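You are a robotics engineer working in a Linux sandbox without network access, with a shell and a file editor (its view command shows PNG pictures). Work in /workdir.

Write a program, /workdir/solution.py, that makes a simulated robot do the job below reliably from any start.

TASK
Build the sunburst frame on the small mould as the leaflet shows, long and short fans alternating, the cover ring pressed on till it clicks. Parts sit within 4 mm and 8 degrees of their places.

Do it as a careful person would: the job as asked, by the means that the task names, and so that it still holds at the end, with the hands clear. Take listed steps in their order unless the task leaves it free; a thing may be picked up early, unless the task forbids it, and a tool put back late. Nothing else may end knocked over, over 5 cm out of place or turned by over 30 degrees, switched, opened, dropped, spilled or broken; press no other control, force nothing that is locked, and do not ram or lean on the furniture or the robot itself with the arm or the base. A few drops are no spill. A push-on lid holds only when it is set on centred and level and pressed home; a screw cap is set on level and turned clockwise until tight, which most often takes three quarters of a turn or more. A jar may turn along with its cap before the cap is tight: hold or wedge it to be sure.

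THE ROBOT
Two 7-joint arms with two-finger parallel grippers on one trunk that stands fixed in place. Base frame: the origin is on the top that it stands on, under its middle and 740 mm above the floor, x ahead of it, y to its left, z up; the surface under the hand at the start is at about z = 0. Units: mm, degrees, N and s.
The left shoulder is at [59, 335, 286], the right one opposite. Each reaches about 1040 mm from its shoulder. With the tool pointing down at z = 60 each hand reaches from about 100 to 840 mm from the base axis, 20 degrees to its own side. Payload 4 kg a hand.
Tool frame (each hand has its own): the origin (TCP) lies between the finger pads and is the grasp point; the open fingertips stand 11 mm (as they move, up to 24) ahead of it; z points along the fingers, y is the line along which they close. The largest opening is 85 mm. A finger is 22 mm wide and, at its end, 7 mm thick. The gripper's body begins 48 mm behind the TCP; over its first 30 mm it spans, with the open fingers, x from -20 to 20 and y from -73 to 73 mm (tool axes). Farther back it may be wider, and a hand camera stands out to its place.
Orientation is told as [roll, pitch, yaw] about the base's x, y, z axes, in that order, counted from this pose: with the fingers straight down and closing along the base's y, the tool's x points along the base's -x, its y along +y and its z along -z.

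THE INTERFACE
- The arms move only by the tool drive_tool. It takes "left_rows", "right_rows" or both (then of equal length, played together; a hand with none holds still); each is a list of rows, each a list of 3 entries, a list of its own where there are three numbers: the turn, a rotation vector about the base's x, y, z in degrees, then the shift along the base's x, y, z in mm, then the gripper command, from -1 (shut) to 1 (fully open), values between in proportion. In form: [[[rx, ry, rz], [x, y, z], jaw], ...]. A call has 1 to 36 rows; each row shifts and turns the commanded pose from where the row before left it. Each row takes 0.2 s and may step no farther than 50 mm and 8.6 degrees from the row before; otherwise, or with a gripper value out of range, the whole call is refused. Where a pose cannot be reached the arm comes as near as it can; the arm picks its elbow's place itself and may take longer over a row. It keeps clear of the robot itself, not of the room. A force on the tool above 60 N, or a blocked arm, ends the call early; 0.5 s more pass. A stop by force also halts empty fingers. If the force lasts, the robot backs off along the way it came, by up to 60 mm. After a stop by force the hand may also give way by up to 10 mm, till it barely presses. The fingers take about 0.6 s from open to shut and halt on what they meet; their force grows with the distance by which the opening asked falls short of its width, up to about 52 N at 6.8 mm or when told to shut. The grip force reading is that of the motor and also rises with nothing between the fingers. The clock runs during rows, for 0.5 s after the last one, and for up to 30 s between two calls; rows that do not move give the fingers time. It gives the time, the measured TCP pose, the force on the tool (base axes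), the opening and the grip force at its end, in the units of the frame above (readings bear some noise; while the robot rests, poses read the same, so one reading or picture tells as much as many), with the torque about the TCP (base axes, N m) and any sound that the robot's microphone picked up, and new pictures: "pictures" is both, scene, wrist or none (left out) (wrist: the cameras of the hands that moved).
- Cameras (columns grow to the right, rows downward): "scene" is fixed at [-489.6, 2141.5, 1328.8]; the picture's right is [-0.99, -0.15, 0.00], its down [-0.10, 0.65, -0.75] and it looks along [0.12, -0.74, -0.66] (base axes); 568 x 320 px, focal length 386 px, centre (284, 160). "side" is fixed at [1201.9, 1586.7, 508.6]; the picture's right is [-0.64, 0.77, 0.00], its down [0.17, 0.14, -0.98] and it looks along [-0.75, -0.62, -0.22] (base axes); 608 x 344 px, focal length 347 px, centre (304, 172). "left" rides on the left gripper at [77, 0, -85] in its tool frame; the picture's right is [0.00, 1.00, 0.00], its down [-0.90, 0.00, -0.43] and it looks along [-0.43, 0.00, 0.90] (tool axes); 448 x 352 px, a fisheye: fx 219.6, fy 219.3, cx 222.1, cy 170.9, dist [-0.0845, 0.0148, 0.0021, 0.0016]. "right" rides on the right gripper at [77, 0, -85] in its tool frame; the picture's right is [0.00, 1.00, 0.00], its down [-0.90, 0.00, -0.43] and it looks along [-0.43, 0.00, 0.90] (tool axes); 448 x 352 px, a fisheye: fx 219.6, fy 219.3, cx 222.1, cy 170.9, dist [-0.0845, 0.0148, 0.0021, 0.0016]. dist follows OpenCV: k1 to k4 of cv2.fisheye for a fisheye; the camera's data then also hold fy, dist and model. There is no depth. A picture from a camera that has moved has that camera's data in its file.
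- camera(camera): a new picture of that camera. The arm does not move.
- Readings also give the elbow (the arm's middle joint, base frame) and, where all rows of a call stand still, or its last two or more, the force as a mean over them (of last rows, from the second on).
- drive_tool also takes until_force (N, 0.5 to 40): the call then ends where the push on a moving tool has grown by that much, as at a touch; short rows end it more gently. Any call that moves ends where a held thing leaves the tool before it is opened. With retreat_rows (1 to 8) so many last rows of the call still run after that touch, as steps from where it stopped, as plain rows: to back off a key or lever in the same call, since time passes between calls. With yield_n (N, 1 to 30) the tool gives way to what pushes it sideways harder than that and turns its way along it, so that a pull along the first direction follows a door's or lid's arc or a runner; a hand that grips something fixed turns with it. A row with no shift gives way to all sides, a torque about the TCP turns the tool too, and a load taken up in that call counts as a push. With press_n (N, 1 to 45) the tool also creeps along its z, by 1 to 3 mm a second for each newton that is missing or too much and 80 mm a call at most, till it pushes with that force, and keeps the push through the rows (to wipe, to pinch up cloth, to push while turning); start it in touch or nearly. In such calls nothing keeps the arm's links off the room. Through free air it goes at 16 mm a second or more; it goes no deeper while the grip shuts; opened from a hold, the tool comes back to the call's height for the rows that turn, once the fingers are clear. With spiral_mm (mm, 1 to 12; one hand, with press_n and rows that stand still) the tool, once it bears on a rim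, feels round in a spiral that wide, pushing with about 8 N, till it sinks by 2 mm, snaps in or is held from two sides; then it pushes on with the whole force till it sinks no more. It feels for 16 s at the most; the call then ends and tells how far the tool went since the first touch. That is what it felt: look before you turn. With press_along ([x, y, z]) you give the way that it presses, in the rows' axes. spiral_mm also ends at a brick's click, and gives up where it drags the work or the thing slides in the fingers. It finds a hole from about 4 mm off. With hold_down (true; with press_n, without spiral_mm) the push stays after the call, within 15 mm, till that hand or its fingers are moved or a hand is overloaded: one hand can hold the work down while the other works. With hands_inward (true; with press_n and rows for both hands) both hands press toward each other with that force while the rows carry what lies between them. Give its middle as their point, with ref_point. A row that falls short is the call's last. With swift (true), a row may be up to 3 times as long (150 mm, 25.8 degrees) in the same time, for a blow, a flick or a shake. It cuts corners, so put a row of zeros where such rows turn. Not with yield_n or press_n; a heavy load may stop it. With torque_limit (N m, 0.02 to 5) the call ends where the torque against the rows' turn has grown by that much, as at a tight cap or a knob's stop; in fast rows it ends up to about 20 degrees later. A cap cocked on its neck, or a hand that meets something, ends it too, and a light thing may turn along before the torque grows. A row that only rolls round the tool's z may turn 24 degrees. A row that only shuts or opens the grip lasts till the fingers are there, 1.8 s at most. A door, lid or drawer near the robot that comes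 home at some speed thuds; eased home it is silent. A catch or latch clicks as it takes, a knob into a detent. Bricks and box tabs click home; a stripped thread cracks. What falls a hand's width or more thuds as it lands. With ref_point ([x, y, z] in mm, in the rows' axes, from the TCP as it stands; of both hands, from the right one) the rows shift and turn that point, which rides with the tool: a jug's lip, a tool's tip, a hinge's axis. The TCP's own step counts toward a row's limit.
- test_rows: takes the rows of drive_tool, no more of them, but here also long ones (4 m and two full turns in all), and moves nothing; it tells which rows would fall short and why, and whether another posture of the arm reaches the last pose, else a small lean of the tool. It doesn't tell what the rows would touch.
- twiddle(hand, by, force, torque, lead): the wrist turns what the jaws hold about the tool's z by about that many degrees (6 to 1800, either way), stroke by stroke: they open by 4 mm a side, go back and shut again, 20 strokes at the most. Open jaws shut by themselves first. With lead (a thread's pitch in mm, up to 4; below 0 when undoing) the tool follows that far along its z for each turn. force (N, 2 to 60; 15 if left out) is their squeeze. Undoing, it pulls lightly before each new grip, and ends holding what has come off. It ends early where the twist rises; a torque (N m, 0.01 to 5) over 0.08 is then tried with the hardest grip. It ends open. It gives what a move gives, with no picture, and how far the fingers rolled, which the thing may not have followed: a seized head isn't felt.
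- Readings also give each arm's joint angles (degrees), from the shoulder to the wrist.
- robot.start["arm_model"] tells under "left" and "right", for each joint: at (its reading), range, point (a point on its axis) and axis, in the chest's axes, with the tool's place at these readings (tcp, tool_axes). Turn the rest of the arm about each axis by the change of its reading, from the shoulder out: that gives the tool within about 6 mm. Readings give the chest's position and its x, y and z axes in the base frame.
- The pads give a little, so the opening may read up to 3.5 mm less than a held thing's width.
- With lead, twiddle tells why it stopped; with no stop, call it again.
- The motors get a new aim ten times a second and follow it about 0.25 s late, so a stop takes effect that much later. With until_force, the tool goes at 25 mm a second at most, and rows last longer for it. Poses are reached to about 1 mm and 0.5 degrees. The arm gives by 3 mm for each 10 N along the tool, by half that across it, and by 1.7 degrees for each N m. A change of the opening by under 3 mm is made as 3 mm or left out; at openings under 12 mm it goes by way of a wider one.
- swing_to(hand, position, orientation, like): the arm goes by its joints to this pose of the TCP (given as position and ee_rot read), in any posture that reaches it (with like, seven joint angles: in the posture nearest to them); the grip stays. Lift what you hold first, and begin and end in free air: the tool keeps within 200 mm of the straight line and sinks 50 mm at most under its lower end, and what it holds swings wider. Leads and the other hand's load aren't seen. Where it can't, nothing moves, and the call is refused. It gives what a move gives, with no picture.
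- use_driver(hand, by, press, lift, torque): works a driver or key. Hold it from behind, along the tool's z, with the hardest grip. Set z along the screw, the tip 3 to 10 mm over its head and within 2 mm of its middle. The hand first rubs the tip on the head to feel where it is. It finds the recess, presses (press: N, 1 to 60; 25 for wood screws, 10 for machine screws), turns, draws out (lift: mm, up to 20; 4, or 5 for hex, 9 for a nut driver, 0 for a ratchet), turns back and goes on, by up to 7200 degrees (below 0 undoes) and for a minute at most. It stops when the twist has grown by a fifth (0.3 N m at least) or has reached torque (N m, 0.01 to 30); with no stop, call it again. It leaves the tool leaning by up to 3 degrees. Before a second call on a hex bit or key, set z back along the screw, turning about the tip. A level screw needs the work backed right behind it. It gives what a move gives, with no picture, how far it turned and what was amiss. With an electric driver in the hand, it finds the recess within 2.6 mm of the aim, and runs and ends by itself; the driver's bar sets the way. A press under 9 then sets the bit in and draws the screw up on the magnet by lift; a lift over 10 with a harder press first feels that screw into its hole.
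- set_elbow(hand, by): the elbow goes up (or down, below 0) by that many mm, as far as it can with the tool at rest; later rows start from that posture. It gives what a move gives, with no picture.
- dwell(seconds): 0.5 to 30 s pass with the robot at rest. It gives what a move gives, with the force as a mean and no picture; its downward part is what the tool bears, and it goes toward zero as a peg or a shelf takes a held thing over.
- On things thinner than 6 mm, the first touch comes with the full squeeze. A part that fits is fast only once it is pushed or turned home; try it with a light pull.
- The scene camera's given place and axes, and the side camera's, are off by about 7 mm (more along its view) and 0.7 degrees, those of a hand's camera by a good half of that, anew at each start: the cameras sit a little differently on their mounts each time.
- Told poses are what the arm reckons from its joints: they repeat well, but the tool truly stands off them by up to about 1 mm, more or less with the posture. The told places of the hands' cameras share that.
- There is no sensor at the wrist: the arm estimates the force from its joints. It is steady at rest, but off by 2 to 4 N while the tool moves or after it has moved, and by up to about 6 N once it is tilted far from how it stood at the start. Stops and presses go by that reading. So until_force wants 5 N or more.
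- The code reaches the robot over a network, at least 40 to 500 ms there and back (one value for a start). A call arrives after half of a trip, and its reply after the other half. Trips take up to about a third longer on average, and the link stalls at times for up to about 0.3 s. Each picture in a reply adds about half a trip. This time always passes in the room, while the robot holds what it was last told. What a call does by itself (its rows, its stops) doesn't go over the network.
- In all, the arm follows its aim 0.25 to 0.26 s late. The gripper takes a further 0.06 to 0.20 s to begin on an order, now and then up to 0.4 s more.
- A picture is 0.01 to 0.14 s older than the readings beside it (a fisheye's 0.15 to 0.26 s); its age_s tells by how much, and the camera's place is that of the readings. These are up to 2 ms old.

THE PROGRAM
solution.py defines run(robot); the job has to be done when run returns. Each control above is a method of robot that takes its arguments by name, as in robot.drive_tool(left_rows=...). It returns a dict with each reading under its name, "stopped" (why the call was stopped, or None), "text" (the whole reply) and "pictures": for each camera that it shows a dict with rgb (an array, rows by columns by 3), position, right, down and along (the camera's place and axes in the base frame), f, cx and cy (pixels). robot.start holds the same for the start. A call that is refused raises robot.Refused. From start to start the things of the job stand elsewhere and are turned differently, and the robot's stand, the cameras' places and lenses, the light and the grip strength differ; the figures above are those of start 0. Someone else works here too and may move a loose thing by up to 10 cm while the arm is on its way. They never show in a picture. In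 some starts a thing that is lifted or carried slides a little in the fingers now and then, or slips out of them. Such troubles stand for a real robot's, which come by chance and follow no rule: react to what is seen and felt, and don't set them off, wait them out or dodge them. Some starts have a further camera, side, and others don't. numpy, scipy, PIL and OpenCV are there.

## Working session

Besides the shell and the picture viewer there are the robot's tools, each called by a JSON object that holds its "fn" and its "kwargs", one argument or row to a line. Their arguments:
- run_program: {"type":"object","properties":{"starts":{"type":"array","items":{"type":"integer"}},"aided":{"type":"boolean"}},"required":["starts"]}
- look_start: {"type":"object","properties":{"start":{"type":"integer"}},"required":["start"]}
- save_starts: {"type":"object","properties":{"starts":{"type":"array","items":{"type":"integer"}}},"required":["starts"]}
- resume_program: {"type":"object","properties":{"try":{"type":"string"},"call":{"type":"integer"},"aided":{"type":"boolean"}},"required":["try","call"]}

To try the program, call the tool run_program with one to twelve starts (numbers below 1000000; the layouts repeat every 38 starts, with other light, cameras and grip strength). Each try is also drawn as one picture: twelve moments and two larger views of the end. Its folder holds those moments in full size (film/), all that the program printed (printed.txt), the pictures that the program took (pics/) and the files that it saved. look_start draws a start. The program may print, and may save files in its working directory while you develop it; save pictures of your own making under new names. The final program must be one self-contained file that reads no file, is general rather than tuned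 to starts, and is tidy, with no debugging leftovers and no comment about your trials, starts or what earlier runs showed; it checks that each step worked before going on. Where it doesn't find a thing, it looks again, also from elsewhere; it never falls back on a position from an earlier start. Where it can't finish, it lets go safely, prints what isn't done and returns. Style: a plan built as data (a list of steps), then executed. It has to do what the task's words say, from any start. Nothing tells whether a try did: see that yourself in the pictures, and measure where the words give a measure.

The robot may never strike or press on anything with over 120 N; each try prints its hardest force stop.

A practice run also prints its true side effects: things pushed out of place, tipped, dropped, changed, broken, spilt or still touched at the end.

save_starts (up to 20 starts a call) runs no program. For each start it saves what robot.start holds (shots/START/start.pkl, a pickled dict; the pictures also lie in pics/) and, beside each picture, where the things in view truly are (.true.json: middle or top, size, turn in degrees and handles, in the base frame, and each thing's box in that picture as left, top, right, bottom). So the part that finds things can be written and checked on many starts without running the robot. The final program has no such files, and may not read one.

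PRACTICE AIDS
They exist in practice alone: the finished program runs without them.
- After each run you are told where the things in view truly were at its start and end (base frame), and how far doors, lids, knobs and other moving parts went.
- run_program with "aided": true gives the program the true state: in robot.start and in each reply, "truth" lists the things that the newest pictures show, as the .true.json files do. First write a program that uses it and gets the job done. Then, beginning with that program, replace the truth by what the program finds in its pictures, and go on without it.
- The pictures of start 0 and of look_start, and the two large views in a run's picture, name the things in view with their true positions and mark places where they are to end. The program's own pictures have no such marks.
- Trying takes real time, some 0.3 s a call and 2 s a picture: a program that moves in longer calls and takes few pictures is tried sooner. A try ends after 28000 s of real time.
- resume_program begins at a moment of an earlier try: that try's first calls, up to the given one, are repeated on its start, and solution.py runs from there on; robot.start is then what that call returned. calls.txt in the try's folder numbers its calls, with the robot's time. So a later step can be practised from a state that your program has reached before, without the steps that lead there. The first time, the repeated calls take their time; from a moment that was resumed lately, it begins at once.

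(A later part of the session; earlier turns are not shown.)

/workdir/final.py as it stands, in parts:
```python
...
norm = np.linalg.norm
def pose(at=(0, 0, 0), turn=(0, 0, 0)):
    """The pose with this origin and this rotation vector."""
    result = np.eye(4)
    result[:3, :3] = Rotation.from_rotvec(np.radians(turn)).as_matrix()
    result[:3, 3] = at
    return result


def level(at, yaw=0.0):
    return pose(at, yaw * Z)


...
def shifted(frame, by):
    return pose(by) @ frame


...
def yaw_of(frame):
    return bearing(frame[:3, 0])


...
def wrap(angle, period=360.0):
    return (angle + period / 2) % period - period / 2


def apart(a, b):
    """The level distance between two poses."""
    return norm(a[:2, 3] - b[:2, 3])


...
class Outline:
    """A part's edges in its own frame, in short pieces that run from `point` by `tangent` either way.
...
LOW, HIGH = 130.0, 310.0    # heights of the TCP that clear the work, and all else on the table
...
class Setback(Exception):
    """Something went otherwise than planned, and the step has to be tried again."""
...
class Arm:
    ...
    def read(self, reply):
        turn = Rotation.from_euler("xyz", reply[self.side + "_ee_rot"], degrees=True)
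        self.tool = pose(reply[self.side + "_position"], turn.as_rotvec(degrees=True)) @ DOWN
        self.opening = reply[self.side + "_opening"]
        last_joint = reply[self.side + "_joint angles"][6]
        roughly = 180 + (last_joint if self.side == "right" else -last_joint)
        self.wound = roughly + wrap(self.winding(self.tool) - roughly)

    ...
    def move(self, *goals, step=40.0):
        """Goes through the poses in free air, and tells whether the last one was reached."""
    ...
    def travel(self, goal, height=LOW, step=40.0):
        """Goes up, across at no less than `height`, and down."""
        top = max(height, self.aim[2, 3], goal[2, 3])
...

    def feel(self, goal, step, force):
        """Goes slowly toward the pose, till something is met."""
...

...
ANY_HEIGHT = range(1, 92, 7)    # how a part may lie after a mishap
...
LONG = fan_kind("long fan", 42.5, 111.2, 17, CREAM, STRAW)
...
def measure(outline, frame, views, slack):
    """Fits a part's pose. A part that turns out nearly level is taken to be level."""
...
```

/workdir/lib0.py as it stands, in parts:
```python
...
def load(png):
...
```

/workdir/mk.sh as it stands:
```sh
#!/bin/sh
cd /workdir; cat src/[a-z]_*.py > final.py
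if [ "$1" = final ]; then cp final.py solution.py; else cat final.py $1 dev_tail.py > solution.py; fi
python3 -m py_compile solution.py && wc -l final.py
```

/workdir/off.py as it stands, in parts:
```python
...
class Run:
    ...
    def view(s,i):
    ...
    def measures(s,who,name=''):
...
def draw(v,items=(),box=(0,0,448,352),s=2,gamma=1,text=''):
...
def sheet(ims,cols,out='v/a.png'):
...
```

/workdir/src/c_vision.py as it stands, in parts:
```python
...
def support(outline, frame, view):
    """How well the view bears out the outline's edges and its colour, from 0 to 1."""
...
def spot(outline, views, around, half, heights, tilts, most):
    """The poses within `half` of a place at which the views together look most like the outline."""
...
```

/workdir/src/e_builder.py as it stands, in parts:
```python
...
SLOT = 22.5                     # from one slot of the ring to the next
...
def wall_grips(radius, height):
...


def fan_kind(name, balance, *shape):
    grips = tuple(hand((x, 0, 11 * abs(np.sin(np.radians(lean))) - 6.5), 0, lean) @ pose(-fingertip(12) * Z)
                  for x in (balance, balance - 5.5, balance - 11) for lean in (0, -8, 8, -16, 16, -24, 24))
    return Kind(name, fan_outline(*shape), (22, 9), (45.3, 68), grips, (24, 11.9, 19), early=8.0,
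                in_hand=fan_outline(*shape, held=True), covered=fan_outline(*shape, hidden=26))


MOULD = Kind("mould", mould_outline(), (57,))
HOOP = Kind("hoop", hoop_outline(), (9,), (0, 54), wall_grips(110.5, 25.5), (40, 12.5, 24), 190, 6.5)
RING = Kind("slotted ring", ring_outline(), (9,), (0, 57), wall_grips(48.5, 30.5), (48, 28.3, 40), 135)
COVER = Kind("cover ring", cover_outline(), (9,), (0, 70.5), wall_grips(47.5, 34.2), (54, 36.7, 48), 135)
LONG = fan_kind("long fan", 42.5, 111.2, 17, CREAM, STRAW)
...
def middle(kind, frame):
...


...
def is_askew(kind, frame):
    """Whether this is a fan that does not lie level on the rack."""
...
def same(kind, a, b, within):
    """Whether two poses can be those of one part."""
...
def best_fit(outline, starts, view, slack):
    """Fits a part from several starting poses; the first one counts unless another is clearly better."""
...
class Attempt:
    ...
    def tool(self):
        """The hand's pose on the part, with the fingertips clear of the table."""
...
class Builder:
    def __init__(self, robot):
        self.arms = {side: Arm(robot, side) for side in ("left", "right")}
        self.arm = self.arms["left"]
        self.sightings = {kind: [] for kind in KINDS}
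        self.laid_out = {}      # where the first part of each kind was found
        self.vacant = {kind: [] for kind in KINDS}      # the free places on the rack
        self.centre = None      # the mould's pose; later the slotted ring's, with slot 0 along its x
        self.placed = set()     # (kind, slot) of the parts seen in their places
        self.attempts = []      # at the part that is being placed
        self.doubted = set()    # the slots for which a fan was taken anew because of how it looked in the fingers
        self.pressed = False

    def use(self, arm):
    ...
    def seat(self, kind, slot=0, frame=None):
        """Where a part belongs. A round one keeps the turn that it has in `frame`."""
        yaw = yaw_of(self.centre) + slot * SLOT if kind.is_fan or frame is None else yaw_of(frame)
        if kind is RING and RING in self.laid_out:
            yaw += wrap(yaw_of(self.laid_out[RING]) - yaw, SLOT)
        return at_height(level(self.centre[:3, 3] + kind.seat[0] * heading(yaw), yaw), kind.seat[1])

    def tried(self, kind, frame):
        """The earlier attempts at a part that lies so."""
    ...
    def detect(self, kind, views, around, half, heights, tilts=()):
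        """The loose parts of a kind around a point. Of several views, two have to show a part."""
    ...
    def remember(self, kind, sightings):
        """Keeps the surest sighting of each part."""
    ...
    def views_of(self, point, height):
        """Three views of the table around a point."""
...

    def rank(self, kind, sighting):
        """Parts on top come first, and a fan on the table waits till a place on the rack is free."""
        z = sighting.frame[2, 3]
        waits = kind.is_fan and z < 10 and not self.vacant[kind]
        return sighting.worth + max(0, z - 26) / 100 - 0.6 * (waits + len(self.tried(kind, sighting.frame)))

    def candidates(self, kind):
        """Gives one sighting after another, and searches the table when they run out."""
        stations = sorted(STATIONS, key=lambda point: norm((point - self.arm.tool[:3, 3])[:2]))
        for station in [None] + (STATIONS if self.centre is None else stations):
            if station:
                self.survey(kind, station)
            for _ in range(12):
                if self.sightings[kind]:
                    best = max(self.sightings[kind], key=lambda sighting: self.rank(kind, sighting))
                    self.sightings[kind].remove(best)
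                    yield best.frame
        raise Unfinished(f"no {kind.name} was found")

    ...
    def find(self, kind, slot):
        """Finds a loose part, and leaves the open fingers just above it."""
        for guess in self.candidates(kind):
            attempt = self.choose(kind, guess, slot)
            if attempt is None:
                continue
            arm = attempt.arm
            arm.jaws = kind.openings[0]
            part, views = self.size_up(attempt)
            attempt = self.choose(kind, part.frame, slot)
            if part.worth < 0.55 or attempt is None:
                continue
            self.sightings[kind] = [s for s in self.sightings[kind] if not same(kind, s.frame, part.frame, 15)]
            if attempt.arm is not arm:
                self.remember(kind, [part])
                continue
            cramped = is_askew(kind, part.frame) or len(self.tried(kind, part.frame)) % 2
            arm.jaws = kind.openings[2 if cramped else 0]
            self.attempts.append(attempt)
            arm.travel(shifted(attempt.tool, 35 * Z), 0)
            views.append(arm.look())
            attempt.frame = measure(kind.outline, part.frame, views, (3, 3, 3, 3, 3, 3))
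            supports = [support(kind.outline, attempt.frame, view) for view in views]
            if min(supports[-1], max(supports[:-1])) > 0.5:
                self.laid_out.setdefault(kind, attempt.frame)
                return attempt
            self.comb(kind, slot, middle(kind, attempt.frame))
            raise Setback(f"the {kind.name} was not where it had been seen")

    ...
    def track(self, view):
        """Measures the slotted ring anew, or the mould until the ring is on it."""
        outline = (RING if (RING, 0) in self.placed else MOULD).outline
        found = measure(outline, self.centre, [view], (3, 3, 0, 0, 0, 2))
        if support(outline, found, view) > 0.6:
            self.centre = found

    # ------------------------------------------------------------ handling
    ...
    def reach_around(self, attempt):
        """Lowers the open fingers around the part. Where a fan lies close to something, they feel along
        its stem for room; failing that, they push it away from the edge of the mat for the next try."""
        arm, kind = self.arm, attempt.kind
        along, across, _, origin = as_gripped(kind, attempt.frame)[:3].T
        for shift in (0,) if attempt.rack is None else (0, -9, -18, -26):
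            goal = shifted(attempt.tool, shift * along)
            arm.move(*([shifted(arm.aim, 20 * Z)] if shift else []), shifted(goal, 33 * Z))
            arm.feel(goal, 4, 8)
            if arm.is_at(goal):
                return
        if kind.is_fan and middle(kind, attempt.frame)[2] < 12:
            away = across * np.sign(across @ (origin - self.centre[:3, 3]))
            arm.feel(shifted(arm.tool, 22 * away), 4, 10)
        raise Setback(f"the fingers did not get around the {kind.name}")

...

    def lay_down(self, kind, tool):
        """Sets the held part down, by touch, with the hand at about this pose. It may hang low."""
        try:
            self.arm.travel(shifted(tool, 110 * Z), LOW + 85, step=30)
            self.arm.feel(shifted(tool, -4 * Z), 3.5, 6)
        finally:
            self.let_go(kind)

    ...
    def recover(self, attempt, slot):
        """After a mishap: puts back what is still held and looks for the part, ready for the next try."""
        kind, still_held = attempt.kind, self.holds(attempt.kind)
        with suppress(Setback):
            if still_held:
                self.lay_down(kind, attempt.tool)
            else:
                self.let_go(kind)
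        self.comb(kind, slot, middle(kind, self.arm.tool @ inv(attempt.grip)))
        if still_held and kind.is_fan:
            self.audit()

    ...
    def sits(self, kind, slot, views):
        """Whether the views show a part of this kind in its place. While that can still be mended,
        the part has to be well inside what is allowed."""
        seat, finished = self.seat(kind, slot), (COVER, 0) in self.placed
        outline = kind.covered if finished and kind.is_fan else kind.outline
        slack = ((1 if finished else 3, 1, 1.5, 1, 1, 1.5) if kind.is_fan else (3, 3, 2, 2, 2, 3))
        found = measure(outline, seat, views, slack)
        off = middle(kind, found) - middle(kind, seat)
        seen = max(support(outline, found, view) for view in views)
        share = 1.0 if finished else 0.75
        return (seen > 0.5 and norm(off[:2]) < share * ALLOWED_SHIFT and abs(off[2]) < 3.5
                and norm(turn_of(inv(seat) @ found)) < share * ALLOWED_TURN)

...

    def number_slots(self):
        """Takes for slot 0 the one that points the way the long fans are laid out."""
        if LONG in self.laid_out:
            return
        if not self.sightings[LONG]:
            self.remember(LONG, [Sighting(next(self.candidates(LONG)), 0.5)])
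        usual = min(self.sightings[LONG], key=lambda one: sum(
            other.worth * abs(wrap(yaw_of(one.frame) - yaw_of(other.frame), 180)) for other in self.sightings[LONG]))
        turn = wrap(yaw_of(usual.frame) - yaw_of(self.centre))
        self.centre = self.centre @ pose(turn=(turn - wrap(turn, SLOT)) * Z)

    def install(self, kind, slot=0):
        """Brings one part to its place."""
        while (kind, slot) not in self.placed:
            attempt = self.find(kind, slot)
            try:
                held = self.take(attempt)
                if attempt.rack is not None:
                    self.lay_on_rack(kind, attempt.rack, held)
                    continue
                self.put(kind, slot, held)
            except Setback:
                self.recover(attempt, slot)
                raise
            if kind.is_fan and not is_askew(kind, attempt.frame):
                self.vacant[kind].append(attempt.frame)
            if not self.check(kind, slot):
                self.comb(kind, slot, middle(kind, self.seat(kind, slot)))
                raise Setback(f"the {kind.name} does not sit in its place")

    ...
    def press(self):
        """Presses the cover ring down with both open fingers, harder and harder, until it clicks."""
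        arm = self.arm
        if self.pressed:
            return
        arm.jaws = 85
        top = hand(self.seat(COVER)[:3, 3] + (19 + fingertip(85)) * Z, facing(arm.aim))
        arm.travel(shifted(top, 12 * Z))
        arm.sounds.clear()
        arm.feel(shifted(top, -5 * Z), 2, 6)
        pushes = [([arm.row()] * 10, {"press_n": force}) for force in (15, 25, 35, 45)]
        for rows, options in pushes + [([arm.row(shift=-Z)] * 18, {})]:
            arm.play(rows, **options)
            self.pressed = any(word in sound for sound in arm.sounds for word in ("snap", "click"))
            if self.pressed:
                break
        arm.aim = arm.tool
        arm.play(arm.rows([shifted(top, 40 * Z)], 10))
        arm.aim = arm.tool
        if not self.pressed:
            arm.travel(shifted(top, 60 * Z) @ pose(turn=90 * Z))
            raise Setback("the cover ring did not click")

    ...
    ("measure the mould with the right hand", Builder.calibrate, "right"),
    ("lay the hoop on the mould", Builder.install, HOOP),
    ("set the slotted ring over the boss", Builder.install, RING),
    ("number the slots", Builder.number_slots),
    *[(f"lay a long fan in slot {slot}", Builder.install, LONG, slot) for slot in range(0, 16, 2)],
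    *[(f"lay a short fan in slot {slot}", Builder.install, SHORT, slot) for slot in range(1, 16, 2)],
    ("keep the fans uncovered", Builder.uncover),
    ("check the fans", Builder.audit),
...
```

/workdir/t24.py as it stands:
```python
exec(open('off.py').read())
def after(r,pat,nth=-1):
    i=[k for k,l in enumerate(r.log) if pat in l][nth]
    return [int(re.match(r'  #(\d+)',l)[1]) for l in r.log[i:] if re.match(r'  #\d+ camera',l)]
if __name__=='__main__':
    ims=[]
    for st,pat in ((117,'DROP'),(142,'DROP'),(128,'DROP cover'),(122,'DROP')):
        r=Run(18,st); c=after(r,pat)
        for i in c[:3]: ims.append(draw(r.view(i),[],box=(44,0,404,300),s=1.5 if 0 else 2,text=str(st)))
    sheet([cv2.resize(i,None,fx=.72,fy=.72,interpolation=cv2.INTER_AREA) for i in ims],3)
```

```bash
cd /workdir && cat > t26.py <<'E'
exec(open('t24.py').read().split("if __name__")[0])
r=Run(17,102)
ims=[]
for pat in ('find cover','put cover','put slotted','put hoop'):
    c=after(r,pat,0)
    i=c[1] if pat.startswith('find') else c[0]
    ims.append(draw(r.view(i),[],box=(74,80,374,352),s=2,gamma=.8,text=pat))
sheet(ims,2)
E
python3 t26.py
```

```text
(no output)
```

View /workdir/v/a.png

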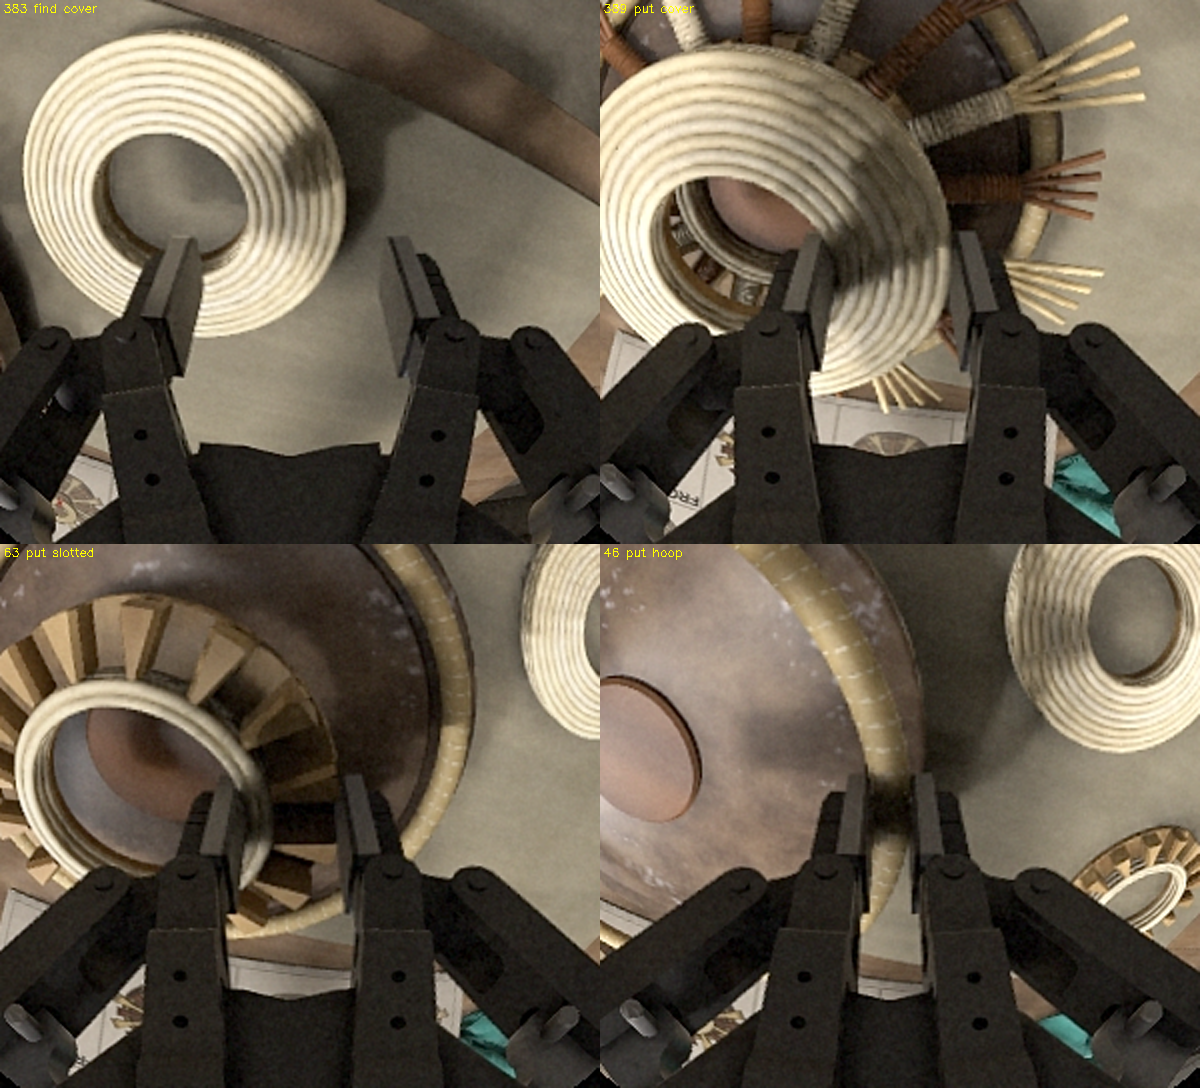

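```bash
cd /workdir && python3 - <<'E'
import glob,json
for d in sorted(glob.glob('shots/*'),key=lambda s:int(s.split('/')[1]))[:60]:
    seen={}
    for f in glob.glob(d+'/pics/*.true.json'):
        j=json.load(open(f))
        L=j if isinstance(j,list) else j.get('things',j)
        for t in L: seen.setdefault(t['name'],set()).add(t.get('yaw'))
    print(d.split('/')[1],*[k[:4]+str(sorted(v)) for k,v in seen.items() if any(w in k for w in('slotted','long','mould'))],end=' | ')
E
cat t19.py
```

```text
0 slot[90.0] long[90.0] | 1 slot[90.0] long[90.0] | 2 slot[90.0] long[90.0] | 3 slot[90.0] long[90.0] | 4 slot[90.0] long[90.0] | 5 slot[90.0] long[90.0] | 6 slot[90.0] long[90.0] | 7 slot[90.0] long[90.0] | 8 slot[90.0] long[90.0] | 9 slot[90.0] long[90.0] | 10 slot[90.0] long[90.0] | 11 slot[90.0] long[90.0] | 12 slot[90.0] long[90.0] | 13 slot[90.0] long[90.0] | 14 slot[90.0] long[90.0] | 15 slot[90.0] long[90.0] | 16 slot[90.0] long[90.0] | 17 slot[90.0] long[90.0] | 18 slot[90.0] long[90.0] | 19 slot[90.0] long[90.0] | 20 slot[90.0] long[90.0] | 21 slot[90.0] long[90.0] | 22 slot[90.0] long[90.0] | 23 slot[90.0] long[90.0] | 24 slot[90.0] long[90.0] | 25 slot[90.0] long[90.0] | 26 slot[90.0] long[90.0] | 27 slot[90.0] long[90.0] | 28 slot[135.0] long[135.0] | 29 slot[90.0] long[90.0] | 30 slot[90.0] long[90.0] | 31 slot[90.0] long[90.0] | 32 slot[90.0] long[90.0] | 33 slot[90.0] long[90.0] | 34 slot[90.0] long[90.0] | 35 slot[90.0] long[90.0] | 36 slot[90.0] long[90.0] | 37 slot[90.0] long[90.0] | import re,glob,numpy as np,sys
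for d in sorted(glob.glob(f'runs/{int(sys.argv[1]):03d}_*')):
    L=open(d+'/log.txt').read().split('\n'); out=[]
    mo=[re.search(r'\] \[(\S+) (\S+) \S+ y',l) for l in L if l.startswith('mount')]
    mo=[np.array([float(m[1]),float(m[2])]) for m in mo]; c=mo[-1]
    f=lambda l:(lambda m:'(%.1f %.1f y%.1f)'%(float(m[1])-c[0],float(m[2])-c[1],float(m[3])))(re.search(r'\[(\S+) (\S+) \S+ y(\S+)',l))
    tr=[(i,l) for i,l in enumerate(L) if 'measure track slotted' in l]
    ic=[i for i,l in enumerate(L) if l.startswith('put cover')]
    if not ic: continue
    pre=[l for i,l in tr if i<ic[0]]
    cov=[l for l in L if 'measure sits cover' in l]; hp=[l for l in L if 'measure sits hoop' in l]
    print(d[9:],'mould',c,'L-R',(mo[0]-c).round(1),'ring R',f(tr[0][1]),'L',f(tr[1][1]),'l8',f(tr[16][1]),'last',f(pre[-5]),f(pre[-1]),'cover',f(cov[-2]),'pressed',f(cov[-1]),'hoop',f(hp[-1])[:-8])
```

```bash
cd /workdir && python3 - <<'E'
import glob,re,numpy as np
for d in sorted(glob.glob('runs/01[678]_*')):
    L=open(d+'/log.txt').read().split('\n')
    end=next(i for i,l in enumerate(L) if l.startswith('take slotted'))
    out=[];ring=[]
    for i,l in enumerate(L[:end]):
        if l.startswith('survey'):
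            blk=L[i:i+16]
            for b in blk:
                if b.startswith('   detect long fan'):
                    s=[(float(w),float(y)) for w,y in re.findall(r'(\d\.\d\d)\[\S+ \S+ \S+ y(\S+)',b) if float(w)>.6]
                    out.append(f'{len(s)}:'+(f'{np.median([y for w,y in s]):.1f}({min(y for w,y in s):.0f}..{max(y for w,y in s):.0f})' if s else ''))
                if b.startswith('   detect slotted'):
                    ring+=[round((float(y)+11.25)%22.5-11.25,1) for w,y in re.findall(r'(\d\.\d\d)\[\S+ \S+ \S+ y(\S+)',b) if float(w)>.6]
    print(d[5:],out,ring,re.search(r'y(\S+)',L[end])[1])
E
```

```text
Traceback (most recent call last):
  File "<stdin>", line 4, in <module>
StopIteration
```

```bash
cd /workdir && python3 - <<'E'
import glob,re,numpy as np
for d in sorted(glob.glob('runs/01[678]_*')):
    L=open(d+'/log.txt').read().split('\n')
    end=next((i for i,l in enumerate(L) if l.startswith('take slotted')),None)
    if end is None: continue
    out=[];ring=[]
    for i,l in enumerate(L[:end]):
        if l.startswith('survey'):
            blk=L[i:i+18]
            for b in blk:
                if b.startswith('   detect long fan'):
                    s=[(float(w),float(y)) for w,y in re.findall(r'(\d\.\d\d)\[\S+ \S+ \S+ y(\S+)',b) if float(w)>.6]
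                    out.append(f'{len(s)}:'+(f'{np.median([y for w,y in s]):.1f}({min(y for w,y in s):.0f}..{max(y for w,y in s):.0f})' if s else ''))
                if b.startswith('   detect slotted'):
                    ring+=[round((float(y)+11.25)%22.5-11.25,1) for w,y in re.findall(r'(\d\.\d\d)\[\S+ \S+ \S+ y(\S+)',b) if float(w)>.6]
    print(d[5:],out,ring,re.search(r'y(\S+)',L[end])[1])
E
```

```text
017_start102 ['10:89.8(-88..90)'] [-0.1] -0.2
017_start103 ['9:89.9(-83..90)'] [-0.1] -0.3
017_start105 ['9:89.7(-83..90)'] [0.0, 0.0] -0.2
017_start106 ['8:89.3(88..90)'] [-0.4] -0.1
017_start109 ['8:89.9(-87..90)', '8:89.7(-87..90)', '9:89.9(-122..90)', '1:-93.8(-94..-94)'] [-0.2] -0.2
017_start78 ['10:90.2(-86..90)'] [0.5] -0.3
017_start80 ['9:90.1(-84..90)'] [0.4] -0.2
017_start81 ['10:89.8(-84..90)'] [-0.1] 0.1
017_start82 ['12:90.0(-87..90)'] [0.0] -0.2
017_start86 ['10:89.1(-88..90)'] [-0.5] -0.1
017_start87 ['13:90.0(-88..90)'] [0.1] -0.2
017_start89 ['9:89.6(-83..90)'] [-0.3] -0.2
018_start114 ['10:89.7(-88..90)', '8:89.7(89..90)', '8:90.1(90..90)', '8:89.8(89..90)', '0:'] [6.7, 6.5] 6.6
018_start115 ['9:89.9(-84..90)'] [0.1] 0.0
018_start117 ['9:89.6(-83..90)'] [0.1] -0.1
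018_start122 ['9:90.1(-88..90)'] [0.4] -0.2
018_start123 ['10:89.7(-87..90)'] [-0.1] -0.1
018_start126 ['9:90.0(-86..90)'] [0.1] 0.0
018_start128 ['9:89.8(-87..90)'] [0.0] -0.3
018_start129 ['9:90.4(-83..91)'] [0.6] -0.2
018_start130 ['9:89.4(-87..90)'] [-0.3] 0.2
018_start133 ['8:89.7(90..90)'] [-0.2] -0.5
018_start142 ['8:134.5(134..135)'] [-0.4] -0.0
018_start145 ['10:89.8(-86..90)'] [0.2] -0.2
```

```bash
cd /workdir && cat > t27.py <<'E'
exec(open('t24.py').read().split("if __name__")[0])
import time
ims=[]
for n,st,pat,nth in ((17,109,'comb long',0),(18,117,'DROP',-1),(18,142,'DROP',-1),(18,128,'DROP',-1)):
    r=Run(n,st); c=after(r,pat,nth)
    i=[k for k,l in enumerate(r.log) if pat in l][nth]
    print(st,r.log[i][:90],[l[:70] for l in r.log[i:i+16] if l.startswith('comb')])
    for i in c[:3]: ims.append(draw(r.view(i),[],box=(74,20,374,280),s=2,gamma=.75,text=str(st)))
sheet([cv2.resize(i,None,fx=.72,fy=.72,interpolation=cv2.INTER_AREA) for i in ims],3)
E
python3 t27.py
```

```text
109 comb long fan 10 [ 526.42188361 -141.40612641   68.        ] ['comb long fan 10 [ 526.42188361 -141.40612641   68.        ]']
117   ** DROP long fan 14 [595.7 112.8 129.5 y-129.7 t0.1] ['comb long fan 14 [604.26404815 123.02005448 133.26691454]']
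142   ** DROP long fan 12 [335.6 93.2 129.3 y-75.4 t0.4] ['comb long fan 12 [332.50739406 104.9631137  133.27604308]']
128   ** DROP cover ring 0 [621.9 -132.8 134.3 y22.6 t0.1] ['comb cover ring 0 [604.6010788  -89.12457601 120.10005209]']
```

View /workdir/v/a.png

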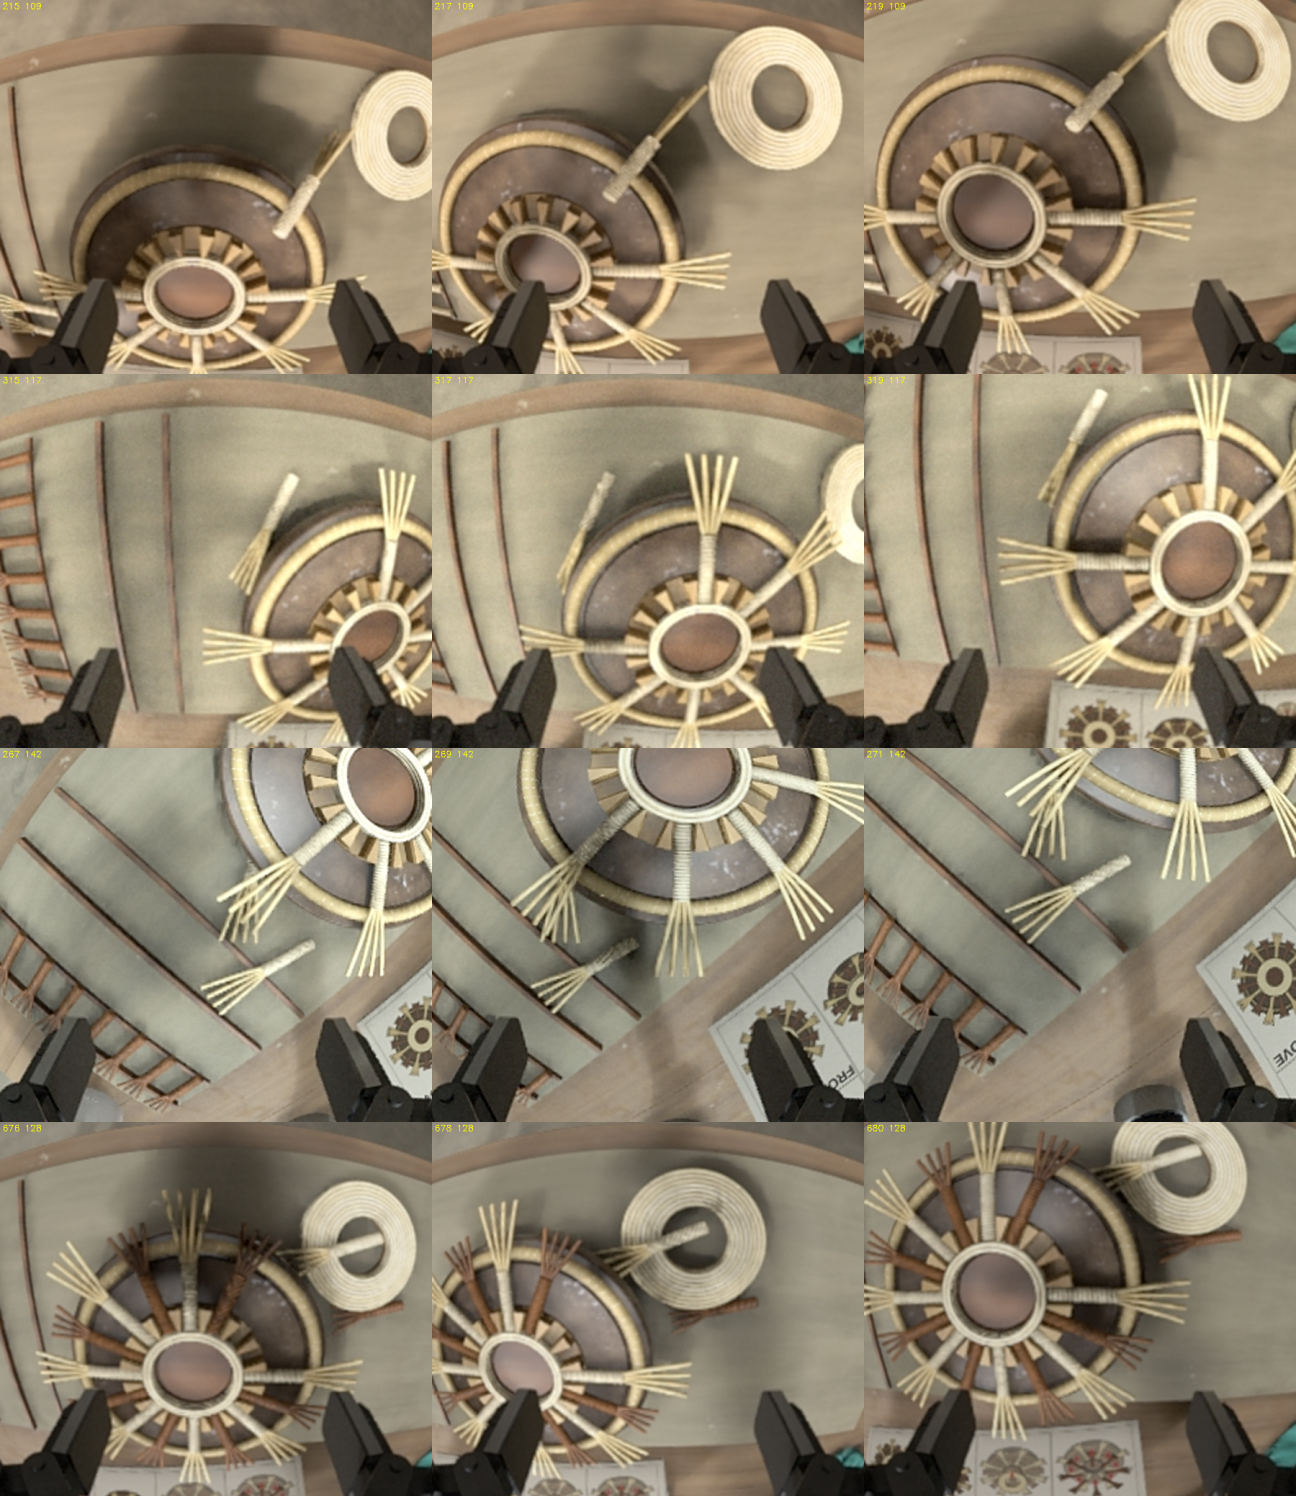

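```bash
cd /workdir && cat > t28.py <<'E'
exec(open('t24.py').read().split("if __name__")[0])
import time
def att(self,tilts):
    for yaw in np.arange(0,self.period or 1,3.0):
        for roll in ROLLS:
            for tilt in (0,*tilts,*np.negative(tilts)):
                yield level((0,0,0),yaw)@pose(turn=tilt*Y)@pose(turn=roll*X)
Outline.attitudes=att
ims=[]
P=lambda f:f"[{f[0,3]:.0f} {f[1,3]:.0f} {f[2,3]:.0f} y{yaw_of(f):.0f} p{-np.degrees(np.arcsin(f[2,0])):.0f} r{np.degrees(np.arcsin(f[2,1])):.0f}]"
for n,st,pat,nth in ((17,109,'comb long',0),(18,117,'DROP',-1),(18,142,'DROP',-1),(18,128,'DROP',-1)):
    r=Run(n,st); c=after(r,pat,nth)
    i=[k for k,l in enumerate(r.log) if pat in l][nth]
    pt=np.array(next(l for l in r.log[i:] if l.startswith('comb')).split('[')[1][:-1].split(),float)
    views=[r.view(i) for i in c[:3]]
    for ROLLS in ((-70,-35,35,70),):
        t=time.time(); o=LONG.outline
        fr=[measure(o,f,views,(5,5,5,15,6,3)) for f in spot(o,views,pt,130,ANY_HEIGHT,(10,20,30,40),12)]
        res=sorted([(sorted(support(o,f,v) for v in views)[1],k,f) for k,f in enumerate(fr)],key=lambda a:-a[0])
        print(st,ROLLS,'%.0fs'%(time.time()-t),*[f'{w:.2f}#{k}{P(f)}' for w,k,f in res[:8]])
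    for v in views: ims.append(draw(v,[(o,f) for w,k,f in res if w>.55],box=(74,20,374,280),s=2,gamma=.75,text=str(st)))
sheet([cv2.resize(i,None,fx=.72,fy=.72,interpolation=cv2.INTER_AREA) for i in ims],3)
E
python3 t28.py
```

```text
109 (-70, -35, 35, 70) 17s 0.79#0[454 -116 66 y-91 p-0 r0] 0.66#2[427 -96 64 y-127 p-16 r-53] 0.53#4[563 -165 73 y143 p1 r33] 0.52#6[523 -133 81 y-41 p23 r-43] 0.51#3[367 -145 54 y26 p-29 r24] 0.46#8[455 -117 74 y145 p11 r31] 0.43#7[569 -53 59 y-103 p0 r26] 0.41#9[519 28 47 y-56 p-19 r32]
117 (-70, -35, 35, 70) 16s 0.81#0[597 33 69 y0 p-0 r0] 0.74#1[554 78 68 y90 p-0 r5] 0.73#2[517 68 67 y133 p-2 r19] 0.53#5[690 108 7 y149 p-26 r-36] 0.41#3[670 51 63 y121 p0 r-39] 0.40#6[551 -19 64 y42 p-21 r-37] 0.37#10[637 117 66 y-67 p2 r36] 0.36#11[637 115 65 y156 p2 r-37]
142 (-70, -35, 35, 70) 18s 0.86#2[327 59 12 y122 p-5 r2] 0.79#0[431 27 67 y-179 p-0 r0] 0.79#1[432 27 68 y-180 p-0 r0] 0.69#3[449 55 75 y136 p4 r-22] 0.55#10[394 -66 51 y60 p-30 r-30] 0.43#4[438 111 12 y171 p-2 r-17] 0.41#6[401 -65 55 y114 p-8 r39] 0.38#11[363 190 11 y-136 p-6 r-19]
128 (-70, -35, 35, 70) 14s 0.82#0[600 -17 67 y0 p-0 r0] 0.78#1[555 -63 67 y-93 p-0 r0] 0.66#4[513 -74 5 y-78 p-20 r-48] 0.59#2[524 -42 58 y-130 p-14 r-52] 0.55#3[579 10 77 y34 p-6 r67] 0.47#6[644 -94 65 y-150 p4 r36] 0.44#7[637 -105 69 y-159 p6 r47] 0.43#5[595 -38 73 y-153 p3 r-24]
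```

```bash
cd /workdir && rm -rf src_old4 && cp -r src src_old4 && python3 - <<'E'
p='src/e_builder.py'; s=open(p).read()
def rep(a,b):
    global s
    assert s.count(a)==1,(s.count(a),a)
    s=s.replace(a,b)
# deeper grips
rep("np.sin(np.radians(lean))) - 6.5)","np.sin(np.radians(lean))) - 8)")
rep("wall_grips(47.5, 34.2)","wall_grips(47.5, 29)")
# ring yaw from the layout
rep('''        """Where a part belongs. A round one keeps the turn that it has in `frame`."""
        yaw = yaw_of(self.centre) + slot * SLOT if kind.is_fan or frame is None else yaw_of(frame)
        if kind is RING and RING in self.laid_out:
            yaw += wrap(yaw_of(self.laid_out[RING]) - yaw, SLOT)
''','''        """Where a part belongs. A round one keeps the turn that it has in `frame`, as far as it can."""
        yaw = yaw_of(self.centre) + slot * SLOT if kind.is_fan or frame is None else yaw_of(frame)
        if kind is RING:
            yaw += wrap(yaw_of(self.centre) - yaw, SLOT)
''')
a=s.index("    def number_slots(self):"); b=s.index("    def install(self")
s=s[:a]+'''    def number_slots(self):
        """Lets slot 0 point the way in which most of the long fans are laid out."""
        if self.numbered:
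            return
        known = [sighting.frame for sighting in self.sightings[LONG]] or [next(self.candidates(LONG))]
        point = np.median([middle(LONG, frame) for frame in known], 0)
        seen = [s for s in self.detect(LONG, self.views_of(point, 200), point, 130, LONG.rests) if s.worth > 0.7]
        self.remember(LONG, seen)
        yaws = np.array([yaw_of(s.frame) for s in seen] or [yaw_of(frame) for frame in known])
        self.centre = level(self.centre[:3, 3], min(yaws, key=lambda yaw: abs(wrap(yaws - yaw)).sum()))
        self.numbered = True

'''+s[b:]
rep("        self.pressed = False\n","        self.numbered = self.pressed = False\n")
rep('''    ("lay the hoop on the mould", Builder.install, HOOP),
    ("set the slotted ring over the boss", Builder.install, RING),
    ("number the slots", Builder.number_slots),
''','''    ("number the slots", Builder.number_slots),
    ("lay the hoop on the mould", Builder.install, HOOP),
    ("set the slotted ring over the boss", Builder.install, RING),
''')
rep("# the mould's pose; later the slotted ring's, with slot 0 along its x","# the mould's pose, later the slotted ring's, with slot 0 along its x")
# what lies in the slot is taken first
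rep('''    def rank(self, kind, sighting):
        """Parts on top come first, and a fan on the table waits till a place on the rack is free."""
        z = sighting.frame[2, 3]
        waits = kind.is_fan and z < 10 and not self.vacant[kind]
        return sighting.worth + max(0, z - 26) / 100 - 0.6 * (waits + len(self.tried(kind, sighting.frame)))

    def candidates(self, kind):''','''    def rank(self, kind, slot, sighting):
        """A fan that blocks the slot comes first, then parts that lie on top. A fan on the table waits
        till a place on the rack is free."""
        frame, z = sighting.frame, sighting.frame[2, 3]
        blocks = kind.is_fan and same(kind, frame, self.seat(kind, slot), 15)
        waits = kind.is_fan and z < 10 and not self.vacant[kind]
        return sighting.worth + 3 * blocks + max(0, z - 26) / 100 - 0.6 * (waits + len(self.tried(kind, frame)))

    def candidates(self, kind, slot=0):''')
rep("self.rank(kind, sighting))","self.rank(kind, slot, sighting))")
rep("for guess in self.candidates(kind):","for guess in self.candidates(kind, slot):")
# push clear
rep('''        its stem for room; failing that, they push it away from the edge of the mat for the next try."""''',
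    '''        its stem for room; failing that, they push it aside for the next try, by turns to either side."""''')
rep('''        if kind.is_fan and middle(kind, attempt.frame)[2] < 12:
            away = across * np.sign(across @ (origin - self.centre[:3, 3]))
            arm.feel(shifted(arm.tool, 22 * away), 4, 10)
''','''        if is_askew(kind, attempt.frame) and arm.tool[2, 3] < 45:
            away = across * np.sign(across @ (origin - self.centre[:3, 3]))
            arm.feel(shifted(arm.tool, (22 if len(self.tried(kind, attempt.frame)) % 2 else -22) * away), 4, 10)
''')
# lay_down
rep('''    def lay_down(self, kind, tool):
        """Sets the held part down, by touch, with the hand at about this pose. It may hang low."""
        try:
            self.arm.travel(shifted(tool, 110 * Z), LOW + 85, step=30)
''','''    def lay_down(self, kind, tool, hang=0.0):
        """Sets the held part down, by touch, with the hand at about this pose. It may `hang` lower."""
        try:
            self.arm.travel(shifted(tool, (30 + hang) * Z), LOW + hang, step=30)
''')
rep("                self.lay_down(kind, attempt.tool)\n","                self.lay_down(kind, attempt.tool, 80 if kind.is_fan else 20)\n")
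# cover
rep("        return (seen > 0.5 and norm(off[:2])","        return (seen > (0.7 if kind is COVER else 0.5) and norm(off[:2])")
rep('''        arm.feel(shifted(top, -5 * Z), 2, 6)
        pushes''','''        arm.feel(shifted(top, -10 * Z), 2, 6)
        if arm.tool[2, 3] < top[2, 3] - 8:
            self.placed.remove((COVER, 0))
            arm.move(shifted(top, 40 * Z))
            raise Setback("the cover ring is not there")
        pushes''')
open(p,'w').write(s)
E
grep -h "measure sits cover" runs/01[78]_*/log.txt | sed 's/.*sup//' | awk '{m=0; for(i=1;i<=NF;i++) if($i>m) m=$i; printf "%s ", m}'; echo; grep -h -A3 "^press" runs/01[78]_*/log.txt | grep until_force | cut -c1-110 | awk '{print $8}' | tr '\n' ' '
```

```text
0.94 0.98 0.98 0.98 0.46 0.97 0.98 0.93 0.98 0.94 0.98 0.97 0.98 0.93 0.98 0.32 0.89 0.98 0.92 0.98 0.98 0.98 0.98 0.98 0.95 0.98 0.97 0.98 0.96 0.98 0.16 0.53 0.17 0.95 0.98 0.88 0.98 0.98 0.98 
```

```bash
cd /workdir && python3 - <<'E'
p='src/e_builder.py'; s=open(p).read()
def rep(a,b):
    global s
    assert s.count(a)==1,(s.count(a),a)
    s=s.replace(a,b)
rep('''        """Measures the slotted ring anew, or the mould until the ring is on it."""
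        outline = (RING if (RING, 0) in self.placed else MOULD).outline
        found = measure(outline, self.centre, [view], (3, 3, 0, 0, 0, 2))
        if support(outline, found, view) > 0.6:
            self.centre = found
''','''        """Measures the slotted ring anew, or the mould until the ring is on it. They may have been moved."""
        outline, starts = (RING if (RING, 0) in self.placed else MOULD).outline, [self.centre]
        if support(outline, self.centre, view) < 0.5:
            starts += [level(frame[:3, 3], yaw_of(self.centre))
                       for frame in spot(outline, [view], self.centre[:3, 3], 110, MOULD.rests, (), 1)]
        found = best_fit(outline, starts, view, (3, 3, 0, 0, 0, 2))
        if found.worth > 0.6:
            self.centre = found.frame
''')
rep("        if still_held and kind.is_fan:\n","        if still_held:\n")
rep("""puts back what is still held and looks for the part, ready for the next try.\"\"\"""","""puts back what is still held, and looks for the part and at the work.\"\"\"""")
open(p,'w').write(s)
E
./mk.sh; cat > t29.py <<'E'
exec(open('t24.py').read().split("if __name__")[0])
import time
for n,st in ((17,102),(18,145)):
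    r=Run(n,st); ms=r.measures('track'); worst=0;low=0;t=time.time(); out=[]
    class B: pass
    for cam,kind,f in ms[::3]+ms[-6:]:
        v=r.view(cam); b=B(); b.placed={(RING,0)} if kind is RING else set(); b.centre=shifted(f,(30,-40,0)); s=support(kind.outline,f,v)
        Builder.track(b,v); out.append(f'{s:.1f}:{apart(b.centre,f):.1f}')
    print(st,*out,time.time()-t)
E
python3 t29.py
```

```text
1137 final.py
102 1.0:0.1 0.9:0.0 1.0:0.0 0.9:0.0 0.9:0.0 0.9:0.0 0.9:0.0 1.0:0.1 1.0:0.0 1.0:0.0 0.9:0.0 1.0:0.1 1.0:0.0 1.0:0.1 0.2:50.0 1.0:0.1 0.3:50.0 0.3:50.0 0.2:50.0 0.2:50.0 0.2:50.0 2.287182569503784
145 1.0:0.1 0.9:0.1 1.0:0.0 0.9:0.1 0.9:0.0 0.9:0.0 1.0:0.0 0.9:0.1 1.0:0.0 0.9:0.0 0.9:0.0 1.0:0.0 1.0:0.0 0.9:0.0 1.0:0.0 0.9:0.0 1.0:0.0 0.9:0.0 0.2:50.0 0.2:50.0 0.2:50.0 0.1:50.0 0.2:50.0 0.2:50.0 0.2:50.0 0.1:50.0 0.2:50.0 0.2:50.0 0.2:50.0 0.1:50.0 0.2:50.0 0.2:50.0 0.2:50.0 0.2:50.0 0.2:50.0 0.1:50.0 0.2:50.0 0.2:50.0 0.2:50.0 0.1:50.0 4.194020748138428
```

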